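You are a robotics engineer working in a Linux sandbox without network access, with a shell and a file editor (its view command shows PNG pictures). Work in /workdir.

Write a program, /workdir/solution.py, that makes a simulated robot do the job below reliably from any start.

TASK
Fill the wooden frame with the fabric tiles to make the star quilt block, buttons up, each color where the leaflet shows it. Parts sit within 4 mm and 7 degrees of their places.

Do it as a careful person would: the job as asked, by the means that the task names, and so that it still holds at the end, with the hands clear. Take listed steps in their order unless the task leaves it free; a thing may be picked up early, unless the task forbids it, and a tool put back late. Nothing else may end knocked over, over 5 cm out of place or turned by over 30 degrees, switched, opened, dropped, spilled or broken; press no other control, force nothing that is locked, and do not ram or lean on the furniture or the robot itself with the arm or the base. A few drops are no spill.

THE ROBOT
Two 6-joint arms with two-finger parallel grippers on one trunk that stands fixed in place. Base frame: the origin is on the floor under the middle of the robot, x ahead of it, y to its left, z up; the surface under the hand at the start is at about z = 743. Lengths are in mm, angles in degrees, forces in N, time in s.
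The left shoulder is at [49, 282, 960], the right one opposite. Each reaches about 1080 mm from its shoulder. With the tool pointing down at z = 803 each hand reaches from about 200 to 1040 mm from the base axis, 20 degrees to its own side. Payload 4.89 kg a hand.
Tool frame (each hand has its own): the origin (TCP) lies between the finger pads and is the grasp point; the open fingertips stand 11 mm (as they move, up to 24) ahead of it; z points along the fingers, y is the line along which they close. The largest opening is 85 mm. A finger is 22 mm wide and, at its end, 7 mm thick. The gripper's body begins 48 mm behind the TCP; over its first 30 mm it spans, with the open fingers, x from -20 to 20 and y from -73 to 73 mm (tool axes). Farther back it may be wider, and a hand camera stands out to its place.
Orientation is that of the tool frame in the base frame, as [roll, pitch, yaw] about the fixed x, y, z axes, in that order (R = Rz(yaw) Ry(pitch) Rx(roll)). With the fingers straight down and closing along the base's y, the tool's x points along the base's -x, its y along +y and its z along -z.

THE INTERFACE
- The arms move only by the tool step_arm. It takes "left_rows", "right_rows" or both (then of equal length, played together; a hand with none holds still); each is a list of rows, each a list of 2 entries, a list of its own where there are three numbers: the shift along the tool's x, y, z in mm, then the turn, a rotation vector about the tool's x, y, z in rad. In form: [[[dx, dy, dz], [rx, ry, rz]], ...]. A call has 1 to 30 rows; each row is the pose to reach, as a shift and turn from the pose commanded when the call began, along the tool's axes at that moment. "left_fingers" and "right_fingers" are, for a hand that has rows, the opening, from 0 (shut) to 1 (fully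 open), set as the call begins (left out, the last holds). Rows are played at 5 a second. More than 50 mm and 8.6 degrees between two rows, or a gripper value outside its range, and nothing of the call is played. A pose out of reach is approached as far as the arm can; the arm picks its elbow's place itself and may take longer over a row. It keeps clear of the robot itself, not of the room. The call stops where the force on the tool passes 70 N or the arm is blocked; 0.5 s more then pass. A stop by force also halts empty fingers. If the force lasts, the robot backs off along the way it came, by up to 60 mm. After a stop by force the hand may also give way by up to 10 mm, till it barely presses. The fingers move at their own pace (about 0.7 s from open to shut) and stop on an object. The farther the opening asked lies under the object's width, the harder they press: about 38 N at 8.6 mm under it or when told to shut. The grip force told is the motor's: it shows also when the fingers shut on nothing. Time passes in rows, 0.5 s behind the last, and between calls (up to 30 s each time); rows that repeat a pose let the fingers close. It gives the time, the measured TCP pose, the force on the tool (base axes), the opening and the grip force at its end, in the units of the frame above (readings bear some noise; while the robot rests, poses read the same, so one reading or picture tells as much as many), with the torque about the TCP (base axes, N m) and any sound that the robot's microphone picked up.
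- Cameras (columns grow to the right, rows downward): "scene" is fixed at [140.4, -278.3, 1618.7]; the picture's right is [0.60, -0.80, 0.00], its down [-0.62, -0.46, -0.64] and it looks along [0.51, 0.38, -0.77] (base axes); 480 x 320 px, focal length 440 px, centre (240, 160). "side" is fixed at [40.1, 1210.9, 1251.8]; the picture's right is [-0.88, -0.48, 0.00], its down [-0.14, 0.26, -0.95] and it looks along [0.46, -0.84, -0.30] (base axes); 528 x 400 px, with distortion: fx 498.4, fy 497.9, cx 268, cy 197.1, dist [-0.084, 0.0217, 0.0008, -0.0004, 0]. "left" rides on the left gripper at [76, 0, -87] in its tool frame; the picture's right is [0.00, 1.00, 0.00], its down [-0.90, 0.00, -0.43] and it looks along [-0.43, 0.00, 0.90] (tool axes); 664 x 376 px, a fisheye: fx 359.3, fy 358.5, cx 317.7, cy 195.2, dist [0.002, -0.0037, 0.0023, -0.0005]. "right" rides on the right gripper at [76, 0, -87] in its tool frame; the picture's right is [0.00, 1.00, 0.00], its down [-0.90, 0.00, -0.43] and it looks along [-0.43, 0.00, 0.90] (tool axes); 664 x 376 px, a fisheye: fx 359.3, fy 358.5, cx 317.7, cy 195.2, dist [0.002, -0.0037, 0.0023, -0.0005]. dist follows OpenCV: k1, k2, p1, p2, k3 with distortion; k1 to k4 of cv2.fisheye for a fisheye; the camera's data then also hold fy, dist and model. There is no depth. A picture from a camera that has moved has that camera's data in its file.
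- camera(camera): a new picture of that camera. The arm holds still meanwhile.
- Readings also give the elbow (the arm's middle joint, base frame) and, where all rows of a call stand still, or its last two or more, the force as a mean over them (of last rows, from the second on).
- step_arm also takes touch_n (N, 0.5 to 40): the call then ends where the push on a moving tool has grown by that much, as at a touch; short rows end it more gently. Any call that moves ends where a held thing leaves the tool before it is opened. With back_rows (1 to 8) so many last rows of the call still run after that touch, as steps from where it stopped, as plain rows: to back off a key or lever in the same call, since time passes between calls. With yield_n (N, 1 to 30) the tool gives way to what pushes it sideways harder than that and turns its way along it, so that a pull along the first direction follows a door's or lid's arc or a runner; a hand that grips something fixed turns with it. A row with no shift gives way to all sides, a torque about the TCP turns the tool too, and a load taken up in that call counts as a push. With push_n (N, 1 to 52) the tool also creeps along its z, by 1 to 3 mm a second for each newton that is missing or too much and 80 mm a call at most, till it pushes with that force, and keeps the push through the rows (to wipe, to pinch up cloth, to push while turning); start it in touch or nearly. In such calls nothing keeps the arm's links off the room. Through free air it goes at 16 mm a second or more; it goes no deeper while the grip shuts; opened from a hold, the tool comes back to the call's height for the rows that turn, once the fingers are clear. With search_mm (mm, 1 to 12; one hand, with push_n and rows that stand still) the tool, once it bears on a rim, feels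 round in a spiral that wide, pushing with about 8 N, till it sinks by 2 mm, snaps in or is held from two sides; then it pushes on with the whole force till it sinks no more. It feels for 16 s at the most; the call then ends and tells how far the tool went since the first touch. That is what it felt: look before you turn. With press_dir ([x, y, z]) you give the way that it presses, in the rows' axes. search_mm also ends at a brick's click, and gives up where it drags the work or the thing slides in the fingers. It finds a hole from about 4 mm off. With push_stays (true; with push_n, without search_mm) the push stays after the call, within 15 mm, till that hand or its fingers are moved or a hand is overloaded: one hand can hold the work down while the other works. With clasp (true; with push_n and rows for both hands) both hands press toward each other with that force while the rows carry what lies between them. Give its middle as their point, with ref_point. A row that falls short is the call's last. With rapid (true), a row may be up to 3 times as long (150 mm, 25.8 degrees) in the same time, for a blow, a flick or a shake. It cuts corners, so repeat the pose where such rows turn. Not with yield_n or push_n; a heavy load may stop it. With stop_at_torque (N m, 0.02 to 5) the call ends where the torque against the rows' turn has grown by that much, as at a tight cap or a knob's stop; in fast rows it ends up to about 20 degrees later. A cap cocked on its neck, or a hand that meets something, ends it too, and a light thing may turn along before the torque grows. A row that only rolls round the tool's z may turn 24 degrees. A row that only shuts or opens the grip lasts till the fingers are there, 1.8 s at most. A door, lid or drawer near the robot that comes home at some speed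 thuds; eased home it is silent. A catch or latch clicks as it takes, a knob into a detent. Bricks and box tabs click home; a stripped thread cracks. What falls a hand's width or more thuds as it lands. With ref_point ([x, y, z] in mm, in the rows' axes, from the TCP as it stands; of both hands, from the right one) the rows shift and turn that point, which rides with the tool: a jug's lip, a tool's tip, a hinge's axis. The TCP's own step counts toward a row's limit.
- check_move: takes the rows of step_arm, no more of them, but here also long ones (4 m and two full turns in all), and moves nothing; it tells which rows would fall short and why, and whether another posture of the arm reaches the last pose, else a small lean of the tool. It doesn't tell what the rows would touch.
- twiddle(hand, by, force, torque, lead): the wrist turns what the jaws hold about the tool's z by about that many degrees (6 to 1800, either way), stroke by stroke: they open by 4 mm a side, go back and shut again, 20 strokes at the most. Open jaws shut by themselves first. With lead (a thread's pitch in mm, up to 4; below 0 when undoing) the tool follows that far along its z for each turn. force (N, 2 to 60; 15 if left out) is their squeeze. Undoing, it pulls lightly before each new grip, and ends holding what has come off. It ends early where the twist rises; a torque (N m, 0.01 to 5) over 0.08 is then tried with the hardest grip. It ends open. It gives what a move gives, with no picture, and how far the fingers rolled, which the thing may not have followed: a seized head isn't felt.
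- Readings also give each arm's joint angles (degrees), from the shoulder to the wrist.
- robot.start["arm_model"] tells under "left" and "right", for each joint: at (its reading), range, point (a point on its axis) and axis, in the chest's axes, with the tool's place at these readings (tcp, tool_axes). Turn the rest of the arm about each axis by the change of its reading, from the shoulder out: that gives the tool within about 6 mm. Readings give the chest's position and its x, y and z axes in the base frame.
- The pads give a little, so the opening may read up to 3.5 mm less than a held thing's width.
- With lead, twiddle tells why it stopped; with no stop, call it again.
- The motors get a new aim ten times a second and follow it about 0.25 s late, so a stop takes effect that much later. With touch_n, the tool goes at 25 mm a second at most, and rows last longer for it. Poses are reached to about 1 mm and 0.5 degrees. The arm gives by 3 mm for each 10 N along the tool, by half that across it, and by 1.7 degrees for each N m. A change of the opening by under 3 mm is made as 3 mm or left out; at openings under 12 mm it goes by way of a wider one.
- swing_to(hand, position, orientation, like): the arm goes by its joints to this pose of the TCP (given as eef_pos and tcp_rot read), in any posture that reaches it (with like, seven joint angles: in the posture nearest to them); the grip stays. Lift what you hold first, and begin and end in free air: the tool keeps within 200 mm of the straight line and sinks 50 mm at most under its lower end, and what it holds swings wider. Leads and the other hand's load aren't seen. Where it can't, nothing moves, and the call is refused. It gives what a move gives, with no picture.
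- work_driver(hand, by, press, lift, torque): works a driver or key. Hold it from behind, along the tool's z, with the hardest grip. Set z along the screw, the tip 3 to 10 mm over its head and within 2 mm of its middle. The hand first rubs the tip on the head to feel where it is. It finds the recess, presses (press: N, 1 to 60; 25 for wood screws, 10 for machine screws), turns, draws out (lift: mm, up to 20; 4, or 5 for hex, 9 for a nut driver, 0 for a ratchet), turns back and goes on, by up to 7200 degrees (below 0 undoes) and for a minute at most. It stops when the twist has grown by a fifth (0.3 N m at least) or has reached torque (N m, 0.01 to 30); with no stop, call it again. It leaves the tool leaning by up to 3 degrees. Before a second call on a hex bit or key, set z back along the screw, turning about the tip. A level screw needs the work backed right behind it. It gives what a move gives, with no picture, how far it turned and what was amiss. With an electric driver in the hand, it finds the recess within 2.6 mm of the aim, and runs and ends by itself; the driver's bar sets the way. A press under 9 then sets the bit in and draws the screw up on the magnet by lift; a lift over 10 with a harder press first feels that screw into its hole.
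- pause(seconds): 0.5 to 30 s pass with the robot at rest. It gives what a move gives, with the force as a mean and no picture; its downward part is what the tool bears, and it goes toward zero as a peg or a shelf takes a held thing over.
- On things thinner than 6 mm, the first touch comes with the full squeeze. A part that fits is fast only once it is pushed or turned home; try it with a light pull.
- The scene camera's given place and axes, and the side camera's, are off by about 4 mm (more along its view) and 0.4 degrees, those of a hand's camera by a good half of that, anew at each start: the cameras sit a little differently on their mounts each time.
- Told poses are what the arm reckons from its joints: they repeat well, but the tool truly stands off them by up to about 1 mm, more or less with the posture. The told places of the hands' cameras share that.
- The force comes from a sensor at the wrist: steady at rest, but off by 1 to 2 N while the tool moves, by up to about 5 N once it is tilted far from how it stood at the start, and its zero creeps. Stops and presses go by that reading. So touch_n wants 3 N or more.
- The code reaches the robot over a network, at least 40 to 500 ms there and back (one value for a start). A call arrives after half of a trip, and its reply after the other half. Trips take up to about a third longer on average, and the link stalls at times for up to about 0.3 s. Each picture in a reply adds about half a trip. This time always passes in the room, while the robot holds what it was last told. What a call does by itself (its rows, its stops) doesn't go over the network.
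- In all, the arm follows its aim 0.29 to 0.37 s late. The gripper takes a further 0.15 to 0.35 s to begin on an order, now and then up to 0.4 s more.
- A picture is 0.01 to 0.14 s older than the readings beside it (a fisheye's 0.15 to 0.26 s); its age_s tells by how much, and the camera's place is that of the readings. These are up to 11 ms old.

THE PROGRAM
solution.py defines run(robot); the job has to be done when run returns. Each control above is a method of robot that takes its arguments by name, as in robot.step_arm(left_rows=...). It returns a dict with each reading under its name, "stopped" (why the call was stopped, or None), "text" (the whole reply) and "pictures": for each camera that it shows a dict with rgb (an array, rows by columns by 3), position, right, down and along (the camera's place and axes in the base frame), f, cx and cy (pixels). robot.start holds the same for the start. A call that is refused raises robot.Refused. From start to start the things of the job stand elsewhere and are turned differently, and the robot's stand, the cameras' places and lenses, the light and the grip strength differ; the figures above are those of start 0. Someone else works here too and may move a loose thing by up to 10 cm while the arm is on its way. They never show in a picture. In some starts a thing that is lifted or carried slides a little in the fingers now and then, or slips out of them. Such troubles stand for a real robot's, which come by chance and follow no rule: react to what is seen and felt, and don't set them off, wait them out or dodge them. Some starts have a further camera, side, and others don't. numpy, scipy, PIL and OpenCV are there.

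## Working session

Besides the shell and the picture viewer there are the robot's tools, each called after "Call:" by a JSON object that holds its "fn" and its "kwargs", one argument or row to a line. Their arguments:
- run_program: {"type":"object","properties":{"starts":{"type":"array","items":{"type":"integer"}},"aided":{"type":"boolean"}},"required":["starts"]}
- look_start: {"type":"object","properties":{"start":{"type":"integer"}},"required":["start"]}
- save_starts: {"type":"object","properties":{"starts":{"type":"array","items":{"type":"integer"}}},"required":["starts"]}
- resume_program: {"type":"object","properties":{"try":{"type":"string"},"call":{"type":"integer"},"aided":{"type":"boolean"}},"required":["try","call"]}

Start 0 reads:
clock: 0.0
left_eef_pos: [551.1, 246.2, 1027.9]
left_tcp_rot: [180.0, 0.0, -180.0]
left_force: [0.0, -0.1, -0.1]
left_moment: [0.01, 0.0, 0.0]
left_width: 85.2
left_gripper_force: 0.1
left_joint angles: [4.6, 3.8, 0.0, 103.1, 106.9, 90.0, 4.6]
left_elbow: [88.0, 411.1, 1384.0]
right_eef_pos: [516.3, -292.0, 1034.7]
right_tcp_rot: [180.0, 0.0, 180.0]
right_force: [-0.1, -0.1, -0.4]
right_moment: [0.02, -0.01, 0.0]
right_width: 85.2
right_gripper_force: 0.0
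right_joint angles: [-0.8, -3.0, 0.0, 108.9, 105.9, 90.0, -0.8]
right_elbow: [38.1, -413.0, 1384.3]
chest position: [0.1, 0.0, 960.0]
chest axes: [[1.0, 0.0, 0.0], [0.0, 1.0, 0.0], [0.0, 0.0, 1.0]]
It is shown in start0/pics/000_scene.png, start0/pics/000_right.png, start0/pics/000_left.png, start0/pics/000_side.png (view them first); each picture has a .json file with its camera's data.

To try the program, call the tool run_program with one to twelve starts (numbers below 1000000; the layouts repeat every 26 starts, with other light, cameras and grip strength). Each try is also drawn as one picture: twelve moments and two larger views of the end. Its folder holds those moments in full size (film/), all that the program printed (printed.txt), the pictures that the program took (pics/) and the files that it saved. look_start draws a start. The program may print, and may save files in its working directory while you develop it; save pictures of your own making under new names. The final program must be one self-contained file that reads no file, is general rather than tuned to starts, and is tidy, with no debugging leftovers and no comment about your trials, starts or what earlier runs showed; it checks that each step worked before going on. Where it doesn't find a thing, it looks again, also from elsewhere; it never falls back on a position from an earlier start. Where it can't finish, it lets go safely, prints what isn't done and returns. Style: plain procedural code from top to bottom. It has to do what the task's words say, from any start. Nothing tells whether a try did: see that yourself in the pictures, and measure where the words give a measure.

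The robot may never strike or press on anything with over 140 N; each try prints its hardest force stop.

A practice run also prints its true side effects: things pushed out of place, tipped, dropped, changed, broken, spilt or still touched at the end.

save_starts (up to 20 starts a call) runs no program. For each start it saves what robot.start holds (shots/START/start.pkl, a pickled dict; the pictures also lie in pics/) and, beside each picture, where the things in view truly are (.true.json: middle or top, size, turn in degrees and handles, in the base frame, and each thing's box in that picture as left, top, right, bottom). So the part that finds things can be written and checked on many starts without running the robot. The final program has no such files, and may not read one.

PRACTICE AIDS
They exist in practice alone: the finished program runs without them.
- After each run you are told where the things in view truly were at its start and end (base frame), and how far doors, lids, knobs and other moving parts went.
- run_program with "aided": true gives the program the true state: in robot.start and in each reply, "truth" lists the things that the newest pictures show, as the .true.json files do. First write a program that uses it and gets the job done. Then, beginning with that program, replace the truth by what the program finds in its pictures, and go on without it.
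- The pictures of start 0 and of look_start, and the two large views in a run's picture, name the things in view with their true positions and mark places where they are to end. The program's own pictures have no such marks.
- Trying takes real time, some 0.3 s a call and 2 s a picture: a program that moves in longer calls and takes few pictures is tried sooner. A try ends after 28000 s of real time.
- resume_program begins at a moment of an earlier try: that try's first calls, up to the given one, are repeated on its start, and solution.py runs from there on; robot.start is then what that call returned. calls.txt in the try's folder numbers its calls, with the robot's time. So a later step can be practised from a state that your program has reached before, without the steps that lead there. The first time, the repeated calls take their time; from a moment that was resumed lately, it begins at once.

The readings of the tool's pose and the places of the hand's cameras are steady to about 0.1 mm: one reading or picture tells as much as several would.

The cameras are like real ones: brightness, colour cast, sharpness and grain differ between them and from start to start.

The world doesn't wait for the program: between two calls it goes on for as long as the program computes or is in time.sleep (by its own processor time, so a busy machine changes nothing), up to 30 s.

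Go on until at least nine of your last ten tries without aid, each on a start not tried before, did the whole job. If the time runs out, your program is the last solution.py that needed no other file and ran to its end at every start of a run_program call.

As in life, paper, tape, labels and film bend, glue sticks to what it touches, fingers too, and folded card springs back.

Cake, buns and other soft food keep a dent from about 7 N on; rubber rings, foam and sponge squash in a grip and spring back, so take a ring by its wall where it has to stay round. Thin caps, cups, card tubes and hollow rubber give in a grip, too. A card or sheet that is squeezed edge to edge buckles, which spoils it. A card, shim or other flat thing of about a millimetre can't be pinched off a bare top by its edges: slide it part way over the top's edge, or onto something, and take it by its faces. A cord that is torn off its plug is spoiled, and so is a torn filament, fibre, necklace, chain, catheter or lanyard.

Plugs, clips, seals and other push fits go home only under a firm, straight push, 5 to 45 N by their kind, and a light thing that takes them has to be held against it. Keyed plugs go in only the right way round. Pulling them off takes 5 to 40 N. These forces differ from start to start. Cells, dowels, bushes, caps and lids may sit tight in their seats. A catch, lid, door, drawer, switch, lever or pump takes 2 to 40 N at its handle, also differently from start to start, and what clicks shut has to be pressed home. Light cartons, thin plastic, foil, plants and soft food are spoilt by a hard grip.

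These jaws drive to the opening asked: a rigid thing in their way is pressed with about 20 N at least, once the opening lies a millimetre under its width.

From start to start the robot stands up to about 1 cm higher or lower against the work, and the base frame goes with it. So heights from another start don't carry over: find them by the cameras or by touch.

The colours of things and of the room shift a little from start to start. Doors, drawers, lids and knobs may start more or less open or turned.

```bash
cd /workdir; ls -laR . | head -50; for f in start0/pics/*.json; do echo $f; cat $f; echo; done; nproc; free -g
```

```text
.:
total 16
drwxr-xr-x  4 agent agent 4096 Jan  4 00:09 .
drwxr-xr-x 22 root  root  4096 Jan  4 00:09 ..
drwxr-xr-x  2 agent agent 4096 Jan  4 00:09 pics
drwxr-xr-x  3 agent agent 4096 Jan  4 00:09 start0

./pics:
total 8
drwxr-xr-x 2 agent agent 4096 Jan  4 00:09 .
drwxr-xr-x 4 agent agent 4096 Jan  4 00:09 ..

./start0:
total 12
drwxr-xr-x 3 agent agent 4096 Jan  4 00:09 .
drwxr-xr-x 4 agent agent 4096 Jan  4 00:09 ..
drwxr-xr-x 2 agent agent 4096 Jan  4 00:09 pics

./start0/pics:
total 1412
drwxr-xr-x 2 agent agent   4096 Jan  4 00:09 .
drwxr-xr-x 3 agent agent   4096 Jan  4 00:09 ..
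-rw-r--r-- 1 agent agent    269 Jan  1  1970 000_left.json
-rw-r--r-- 1 agent agent 359470 Jan  1  1970 000_left.png
-rw-r--r-- 1 agent agent    269 Jan  1  1970 000_right.json
-rw-r--r-- 1 agent agent 418053 Jan  1  1970 000_right.png
-rw-r--r-- 1 agent agent    192 Jan  1  1970 000_scene.json
-rw-r--r-- 1 agent agent 284548 Jan  1  1970 000_scene.png
-rw-r--r-- 1 agent agent    273 Jan  1  1970 000_side.json
-rw-r--r-- 1 agent agent 350356 Jan  1  1970 000_side.png
start0/pics/000_left.json
{"position": [475.6, 244.9, 1115.3], "right": [-0.0009, 1.0, 0.0006], "down": [0.9029, 0.0005, 0.4299], "along": [0.4299, 0.0009, -0.9029], "f": 359.3, "cx": 317.7, "cy": 195.2, "fy": 358.5, "dist": [0.002, -0.0037, 0.0023, -0.0005], "model": "fisheye", "age_s": 0.182}
start0/pics/000_right.json
{"position": [441.1, -290.9, 1122.2], "right": [-0.0003, 1.0, 0.0015], "down": [0.903, -0.0004, 0.4297], "along": [0.4297, 0.0015, -0.903], "f": 359.3, "cx": 317.7, "cy": 195.2, "fy": 358.5, "dist": [0.002, -0.0037, 0.0023, -0.0005], "model": "fisheye", "age_s": 0.212}
start0/pics/000_scene.json
{"position": [140.4, -278.3, 1618.7], "right": [0.596, -0.8029, 0.0], "down": [-0.6183, -0.459, -0.638], "along": [0.5123, 0.3803, -0.77], "f": 439.6, "cx": 240.0, "cy": 160.0, "age_s": 0.116}
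start0/pics/000_side.json
{"position": [40.1, 1210.9, 1251.8], "right": [-0.8786, -0.4776, 0.0], "down": [-0.1418, 0.2608, -0.9549], "along": [0.456, -0.839, -0.2969], "f": 498.4, "cx": 268.0, "cy": 197.1, "fy": 497.9, "dist": [-0.084, 0.0217, 0.0008, -0.0004, 0], "model": "radial", "age_s": 0.064}
2
               total        used        free      shared  buff/cache   available
Mem:               3           0           3           0           0           3
Swap:              0           0           0
```

View /workdir/start0/pics/000_scene.png

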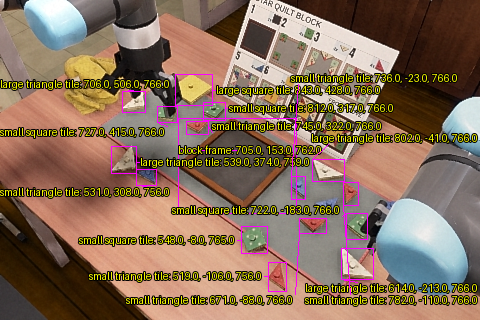

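View /workdir/start0/pics/000_right.png

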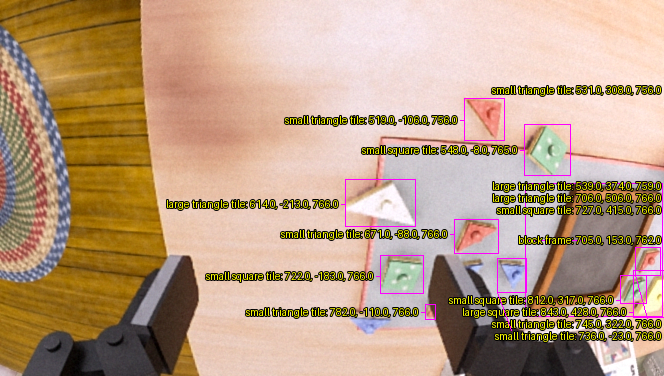

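View /workdir/start0/pics/000_left.png

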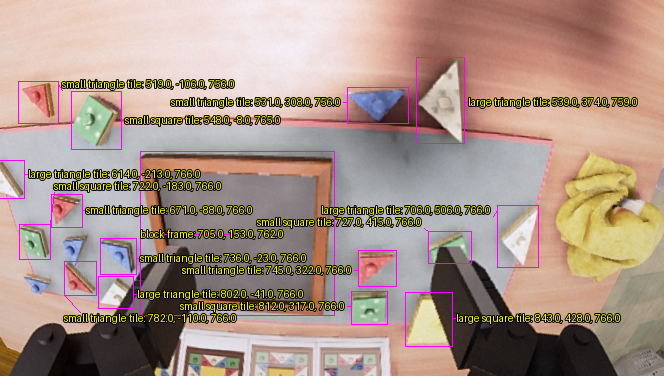

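View /workdir/start0/pics/000_side.png

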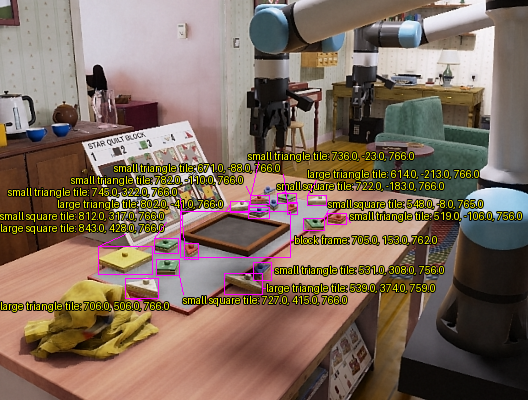

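Call:
{"fn": "save_starts", "kwargs": {
  "starts": [0,1,2,3,4,5,6,7,8,9,10,11,12]
}}

```text
shots/0: start.pkl, pics/000_scene.true.json, pics/000_right.true.json, pics/000_left.true.json, pics/000_side.true.json
shots/1: start.pkl, pics/000_scene.true.json, pics/000_right.true.json, pics/000_left.true.json, pics/000_side.true.json
shots/2: start.pkl, pics/000_scene.true.json, pics/000_right.true.json, pics/000_left.true.json, pics/000_side.true.json
shots/3: start.pkl, pics/000_scene.true.json, pics/000_right.true.json, pics/000_left.true.json, pics/000_side.true.json
shots/4: start.pkl, pics/000_scene.true.json, pics/000_right.true.json, pics/000_left.true.json, pics/000_side.true.json
shots/5: start.pkl, pics/000_scene.true.json, pics/000_right.true.json, pics/000_left.true.json, pics/000_side.true.json
shots/6: start.pkl, pics/000_scene.true.json, pics/000_right.true.json, pics/000_left.true.json, pics/000_side.true.json
shots/7: start.pkl, pics/000_scene.true.json, pics/000_right.true.json, pics/000_left.true.json, pics/000_side.true.json
shots/8: start.pkl, pics/000_scene.true.json, pics/000_right.true.json, pics/000_left.true.json, pics/000_side.true.json
shots/9: start.pkl, pics/000_scene.true.json, pics/000_right.true.json, pics/000_left.true.json, pics/000_side.true.json
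shots/10: start.pkl, pics/000_scene.true.json, pics/000_right.true.json, pics/000_left.true.json, pics/000_side.true.json
shots/11: start.pkl, pics/000_scene.true.json, pics/000_right.true.json, pics/000_left.true.json, pics/000_side.true.json
shots/12: start.pkl, pics/000_scene.true.json, pics/000_right.true.json, pics/000_left.true.json, pics/000_side.true.json
```

```bash
cd /workdir; ls -R shots/0; cat shots/0/pics/000_scene.true.json; echo; cat shots/0/pics/000_left.true.json; python3 -c "
import pickle
d=pickle.load(open('shots/0/start.pkl','rb'))
for k,v in d.items():
    if k!='pictures': print(k,':',v)
for k,v in d['pictures'].items(): print(k,{a:(b if a!='rgb' else b.shape) for a,b in v.items()})
import cv2,scipy,sys;print(cv2.__version__,scipy.__version__,sys.version)
"; pip list 2>/dev/null; which gcc g++ cc
```

```text
shots/0:
pics
start.pkl

shots/0/pics:
000_left.json
000_left.png
000_left.true.json
000_right.json
000_right.png
000_right.true.json
000_scene.json
000_scene.png
000_scene.true.json
000_side.json
000_side.png
000_side.true.json
{"time_s": 0.0, "things": [{"name": "block frame", "centre": [705.0, 153.0, 762.0], "size": [213.0, 213.0, 19.0], "yaw": -92.0, "tilt": 0, "foot_top_z": [753.0, 772.0], "box": [178, 118, 296, 213]}, {"name": "large square tile", "centre": [843.0, 428.0, 766.0], "size": [89.0, 89.0, 26.0], "yaw": -5.0, "tilt": 0, "foot_top_z": [753.0, 779.0], "box": [175, 74, 212, 105]}, {"name": "small square tile", "centre": [812.0, 317.0, 766.0], "size": [44.0, 44.0, 26.0], "yaw": -86.0, "tilt": 0, "foot_top_z": [753.0, 779.0], "box": [203, 102, 225, 120]}, {"name": "small square tile", "centre": [727.0, 415.0, 766.0], "size": [44.0, 44.0, 26.0], "yaw": 27.0, "tilt": 0, "foot_top_z": [753.0, 779.0], "box": [157, 106, 177, 122]}, {"name":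 "small square tile", "centre": [548.0, -8.0, 765.0], "size": [44.0, 44.0, 26.0], "yaw": 145.0, "tilt": 20, "foot_top_z": [742.0, 787.0], "box": [241, 226, 267, 253]}, {"name": "small square tile", "centre": [722.0, -183.0, 766.0], "size": [44.0, 44.0, 26.0], "yaw": -99.0, "tilt": 0, "foot_top_z": [753.0, 779.0], "box": [346, 213, 367, 239]}, {"name": "large triangle tile", "centre": [539.0, 374.0, 759.0], "size": [88.0, 44.0, 26.0], "yaw": 6.0, "tilt": 13, "foot_top_z": [735.0, 783.0], "box": [111, 146, 136, 173]}, {"name": "large triangle tile", "centre": [706.0, 506.0, 766.0], "size": [88.0, 44.0, 26.0], "yaw": 3.0, "tilt": 0, "foot_top_z": [753.0, 779.0], "box": [122, 91, 145, 112]}, {"name": "large triangle tile", "centre": [802.0, -41.0, 766.0], "size": [88.0, 44.0, 26.0], "yaw": -89.0, "tilt": 0, "foot_top_z": [753.0, 779.0], "box": [312, 159, 344, 181]}, {"name": "large triangle tile", "centre": [614.0, -213.0, 766.0], "size": [88.0, 44.0, 26.0], "yaw": -104.0, "tilt": 0, "foot_top_z": [753.0, 779.0], "box": [341, 248, 373, 279]}, {"name": "small triangle tile", "centre": [745.0, 322.0, 766.0], "size": [44.0, 44.0, 26.0], "yaw": 3.0, "tilt": 0, "foot_top_z": [753.0, 779.0], "box": [186, 121, 208, 134]}, {"name": "small triangle tile", "centre": [519.0, -106.0, 756.0], "size": [44.0, 44.0, 26.0], "yaw": -91.0, "tilt": 0, "foot_top_z": [743.0, 769.0], "box": [268, 262, 286, 291]}, {"name": "small triangle tile", "centre": [782.0, -110.0, 766.0], "size": [44.0, 44.0, 26.0], "yaw": 80.0, "tilt": 0, "foot_top_z": [753.0, 779.0], "box": [343, 182, 358, 205]}, {"name": "small triangle tile", "centre": [671.0, -88.0, 766.0], "size": [44.0, 44.0, 26.0], "yaw": -12.0, "tilt": 0, "foot_top_z": [753.0, 779.0], "box": [299, 218, 326, 233]}, {"name": "small triangle tile", "centre":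 [531.0, 308.0, 756.0], "size": [44.0, 44.0, 26.0], "yaw": 141.0, "tilt": 0, "foot_top_z": [743.0, 769.0], "box": [136, 169, 156, 185]}, {"name": "small triangle tile", "centre": [736.0, -23.0, 766.0], "size": [44.0, 44.0, 26.0], "yaw": -98.0, "tilt": 0, "foot_top_z": [753.0, 779.0], "box": [291, 176, 305, 199]}]}
{"time_s": 0.0, "things": [{"name": "block frame", "centre": [705.0, 153.0, 762.0], "size": [213.0, 213.0, 19.0], "yaw": -92.0, "tilt": 0, "foot_top_z": [753.0, 772.0], "box": [140, 151, 334, 315]}, {"name": "large square tile", "centre": [843.0, 428.0, 766.0], "size": [89.0, 89.0, 26.0], "yaw": -5.0, "tilt": 0, "foot_top_z": [753.0, 779.0], "box": [405, 292, 452, 346]}, {"name": "small square tile", "centre": [812.0, 317.0, 766.0], "size": [44.0, 44.0, 26.0], "yaw": -86.0, "tilt": 0, "foot_top_z": [753.0, 779.0], "box": [351, 291, 387, 324]}, {"name": "small square tile", "centre": [727.0, 415.0, 766.0], "size": [44.0, 44.0, 26.0], "yaw": 27.0, "tilt": 0, "foot_top_z": [753.0, 779.0], "box": [428, 231, 471, 263]}, {"name": "small square tile", "centre": [548.0, -8.0, 765.0], "size": [44.0, 44.0, 26.0], "yaw": 145.0, "tilt": 20, "foot_top_z": [742.0, 787.0], "box": [71, 91, 121, 149]}, {"name": "small square tile", "centre": [722.0, -183.0, 766.0], "size": [44.0, 44.0, 26.0], "yaw": -99.0, "tilt": 0, "foot_top_z": [753.0, 779.0], "box": [19, 224, 50, 259]}, {"name": "large triangle tile", "centre": [539.0, 374.0, 759.0], "size": [88.0, 44.0, 26.0], "yaw": 6.0, "tilt": 13, "foot_top_z": [735.0, 783.0], "box": [416, 57, 464, 143]}, {"name": "large triangle tile", "centre": [706.0, 506.0, 766.0], "size": [88.0, 44.0, 26.0], "yaw": 3.0, "tilt": 0, "foot_top_z": [753.0, 779.0], "box": [497, 205, 538, 267]}, {"name": "large triangle tile", "centre": [802.0, -41.0, 766.0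], "size": [88.0, 44.0, 26.0], "yaw": -89.0, "tilt": 0, "foot_top_z": [753.0, 779.0], "box": [98, 276, 133, 308]}, {"name": "large triangle tile", "centre": [614.0, -213.0, 766.0], "size": [88.0, 44.0, 26.0], "yaw": -104.0, "tilt": 0, "foot_top_z": [753.0, 779.0], "box": [-17, 160, 24, 198]}, {"name": "small triangle tile", "centre": [745.0, 322.0, 766.0], "size": [44.0, 44.0, 26.0], "yaw": 3.0, "tilt": 0, "foot_top_z": [753.0, 779.0], "box": [358, 250, 396, 286]}, {"name": "small triangle tile", "centre": [519.0, -106.0, 756.0], "size": [44.0, 44.0, 26.0], "yaw": -91.0, "tilt": 0, "foot_top_z": [743.0, 769.0], "box": [18, 81, 58, 123]}, {"name": "small triangle tile", "centre": [782.0, -110.0, 766.0], "size": [44.0, 44.0, 26.0], "yaw": 80.0, "tilt": 0, "foot_top_z": [753.0, 779.0], "box": [64, 261, 96, 295]}, {"name": "small triangle tile", "centre": [671.0, -88.0, 766.0], "size": [44.0, 44.0, 26.0], "yaw": -12.0, "tilt": 0, "foot_top_z": [753.0, 779.0], "box": [51, 194, 82, 227]}, {"name": "small triangle tile", "centre": [531.0, 308.0, 756.0], "size": [44.0, 44.0, 26.0], "yaw": 141.0, "tilt": 0, "foot_top_z": [743.0, 769.0], "box": [347, 87, 408, 123]}, {"name": "small triangle tile", "centre": [736.0, -23.0, 766.0], "size": [44.0, 44.0, 26.0], "yaw": -98.0, "tilt": 0, "foot_top_z": [753.0, 779.0], "box": [100, 238, 136, 274]}]}stopped : None
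text : clock: 0.0
left_eef_pos: [551.1, 246.2, 1027.9]
left_tcp_rot: [180.0, 0.0, -180.0]
left_force: [0.0, -0.1, -0.1]
left_moment: [0.01, 0.0, 0.0]
left_width: 85.2
left_gripper_force: 0.1
left_joint angles: [4.6, 3.8, 0.0, 103.1, 106.9, 90.0, 4.6]
left_elbow: [88.0, 411.1, 1384.0]
right_eef_pos: [516.3, -292.0, 1034.7]
right_tcp_rot: [180.0, 0.0, 180.0]
right_force: [-0.1, -0.1, -0.4]
right_moment: [0.02, -0.01, 0.0]
right_width: 85.2
right_gripper_force: 0.0
right_joint angles: [-0.8, -3.0, 0.0, 108.9, 105.9, 90.0, -0.8]
right_elbow: [38.1, -413.0, 1384.3]
chest position: [0.1, 0.0, 960.0]
chest axes: [[1.0, 0.0, 0.0], [0.0, 1.0, 0.0], [0.0, 0.0, 1.0]]
clock : 0.0
left_eef_pos : [551.1, 246.2, 1027.9]
left_tcp_rot : [180.0, 0.0, -180.0]
left_force : [0.0, -0.1, -0.1]
left_moment : [0.01, 0.0, 0.0]
left_width : 85.2
left_gripper_force : 0.1
left_joint angles : [4.6, 3.8, 0.0, 103.1, 106.9, 90.0, 4.6]
left_elbow : [88.0, 411.1, 1384.0]
right_eef_pos : [516.3, -292.0, 1034.7]
right_tcp_rot : [180.0, 0.0, 180.0]
right_force : [-0.1, -0.1, -0.4]
right_moment : [0.02, -0.01, 0.0]
right_width : 85.2
right_gripper_force : 0.0
right_joint angles : [-0.8, -3.0, 0.0, 108.9, 105.9, 90.0, -0.8]
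right_elbow : [38.1, -413.0, 1384.3]
chest position : [0.1, 0.0, 960.0]
chest axes : [[1.0, 0.0, 0.0], [0.0, 1.0, 0.0], [0.0, 0.0, 1.0]]
arm_model : {'left': {'at': [4.55, 3.82, 0.01, 103.1, 106.92, 89.98, 4.6], 'range': [[-170.0, 170.0], [-95.0, 112.0], [0.0, 0.0], [2.0, 164.0], [-66.0, 273.0], [-170.0, 170.0], [-175.0, 175.0]], 'point': [[60.0, 420.0, 0.0], [49.0, 282.4, 0.0], [49.0, 282.4, 0.0], [87.7, 410.8, 424.1], [461.5, 381.0, 310.0], [451.4, 254.4, 310.0], [551.1, 246.4, 210.0]], 'axis': [[0.0, 0.0, -1.0], [0.0794, 0.9968, 0.0], [0.0, 0.0, 0.0], [0.0794, 0.9968, 0.0], [-0.0794, -0.9968, 0.0], [0.9968, -0.0794, 0.0001], [0.0, 0.0004, 1.0]], 'slides': [False, False, False, False, False, False, False], 'tcp': [551.1, 246.4, 67.9], 'tool_axes': [[-1.0, -0.0008, 0.0], [-0.0008, 1.0, -0.0004], [0.0, -0.0004, -1.0]]}, 'right': {'at': [-0.76, -2.99, 0.0, 108.92, 105.92, 89.97, -0.78], 'range': [[-170.0, 170.0], [-95.0, 112.0], [0.0, 0.0], [2.0, 164.0], [-66.0, 273.0], [-170.0, 170.0], [-175.0, 175.0]], 'point': [[60.0, -420.0, 0.0], [61.8, -282.0, 0.0], [61.8, -282.0, 0.0], [37.9, -412.7, 424.4], [414.8, -417.7, 316.8], [416.5, -290.7, 316.8], [516.5, -292.0, 216.8]], 'axis': [[0.0, 0.0, 1.0], [0.0132, 0.9999, 0.0], [0.0, 0.0, 0.0], [0.0132, 0.9999, 0.0], [-0.0132, -0.9999, 0.0], [-0.9999, 0.0132, 0.0002], [-0.0002, 0.0005, -1.0]], 'slides': [False, False, False, False, False, False, False], 'tcp': [516.5, -291.9, 74.8], 'tool_axes': [[-1.0, -0.0004, 0.0002], [-0.0004, 1.0, 0.0005], [-0.0002, 0.0005, -1.0]]}}
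scene {'position': array([ 140.4, -278.3, 1618.7]), 'right': array([ 0.596 , -0.8029,  0.    ]), 'down': array([-0.6183, -0.459 , -0.638 ]), 'along': array([ 0.5123,  0.3803, -0.77  ]), 'f': 439.6, 'cx': 240.0, 'cy': 160.0, 'age_s': 0.116, 'rgb': (320, 480, 3)}
right {'position': array([ 441.1, -290.9, 1122.2]), 'right': array([-3.0e-04,  1.0e+00,  1.5e-03]), 'down': array([ 9.030e-01, -4.000e-04,  4.297e-01]), 'along': array([ 0.4297,  0.0015, -0.903 ]), 'f': 359.3, 'cx': 317.7, 'cy': 195.2, 'fy': 358.5, 'dist': array([ 0.002 , -0.0037,  0.0023, -0.0005]), 'model': 'fisheye', 'age_s': 0.212, 'rgb': (376, 664, 3)}
left {'position': array([ 475.6,  244.9, 1115.3]), 'right': array([-9.e-04,  1.e+00,  6.e-04]), 'down': array([9.029e-01, 5.000e-04, 4.299e-01]), 'along': array([ 4.299e-01,  9.000e-04, -9.029e-01]), 'f': 359.3, 'cx': 317.7, 'cy': 195.2, 'fy': 358.5, 'dist': array([ 0.002 , -0.0037,  0.0023, -0.0005]), 'model': 'fisheye', 'age_s': 0.182, 'rgb': (376, 664, 3)}
side {'position': array([  40.1, 1210.9, 1251.8]), 'right': array([-0.8786, -0.4776,  0.    ]), 'down': array([-0.1418,  0.2608, -0.9549]), 'along': array([ 0.456 , -0.839 , -0.2969]), 'f': 498.4, 'cx': 268.0, 'cy': 197.1, 'fy': 497.9, 'dist': array([-0.084 ,  0.0217,  0.0008, -0.0004,  0.    ]), 'model': 'radial', 'age_s': 0.064, 'rgb': (400, 528, 3)}
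4.12.0 1.16.1 3.13.15 (main, Aug  5 2026, 12:25:43) [GCC 15.3.0]which: no gcc in (/usr/local/sbin:/usr/local/bin:/usr/sbin:/usr/bin:/sbin:/bin)
which: no g++ in (/usr/local/sbin:/usr/local/bin:/usr/sbin:/usr/bin:/sbin:/bin)
which: no cc in (/usr/local/sbin:/usr/local/bin:/usr/sbin:/usr/bin:/sbin:/bin)
```

Call:
{"fn": "save_starts", "kwargs": {
  "starts": [13,14,15,16,17,18,19,20,21,22,23,24,25]
}}

```text
shots/13: start.pkl, pics/000_scene.true.json, pics/000_right.true.json, pics/000_left.true.json, pics/000_side.true.json
shots/14: start.pkl, pics/000_scene.true.json, pics/000_right.true.json, pics/000_left.true.json, pics/000_side.true.json
shots/15: start.pkl, pics/000_scene.true.json, pics/000_right.true.json, pics/000_left.true.json, pics/000_side.true.json
shots/16: start.pkl, pics/000_scene.true.json, pics/000_right.true.json, pics/000_left.true.json, pics/000_side.true.json
shots/17: start.pkl, pics/000_scene.true.json, pics/000_right.true.json, pics/000_left.true.json, pics/000_side.true.json
shots/18: start.pkl, pics/000_scene.true.json, pics/000_right.true.json, pics/000_left.true.json, pics/000_side.true.json
shots/19: start.pkl, pics/000_scene.true.json, pics/000_right.true.json, pics/000_left.true.json, pics/000_side.true.json
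shots/20: start.pkl, pics/000_scene.true.json, pics/000_right.true.json, pics/000_left.true.json, pics/000_side.true.json
shots/21: start.pkl, pics/000_scene.true.json, pics/000_right.true.json, pics/000_left.true.json, pics/000_side.true.json
shots/22: start.pkl, pics/000_scene.true.json, pics/000_right.true.json, pics/000_left.true.json, pics/000_side.true.json
shots/23: start.pkl, pics/000_scene.true.json, pics/000_right.true.json, pics/000_left.true.json, pics/000_side.true.json
shots/24: start.pkl, pics/000_scene.true.json, pics/000_right.true.json, pics/000_left.true.json, pics/000_side.true.json
shots/25: start.pkl, pics/000_scene.true.json, pics/000_right.true.json, pics/000_left.true.json, pics/000_side.true.json
```

```bash
cd /workdir; mkdir -p v; cat > m1.py <<'E'
import cv2,numpy as np,sys
def mont(files,cols,scale,out):
    ims=[cv2.resize(cv2.imread(f),None,fx=scale,fy=scale,interpolation=cv2.INTER_CUBIC) for f in files]
    while len(ims)%cols: ims.append(np.zeros_like(ims[0]))
    cv2.imwrite(out,np.vstack([np.hstack(ims[i:i+cols]) for i in range(0,len(ims),cols)]))
if __name__=='__main__':
    mont(sys.argv[4:],int(sys.argv[2]),float(sys.argv[3]),sys.argv[1])
E
python3 m1.py v/a.png 1 3 shots/0/pics/000_scene.png
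python3 m1.py v/b.png 3 1.3 shots/{1,2,3,4,5,6,7,8,9}/pics/000_scene.png
```

```text
(no output)
```

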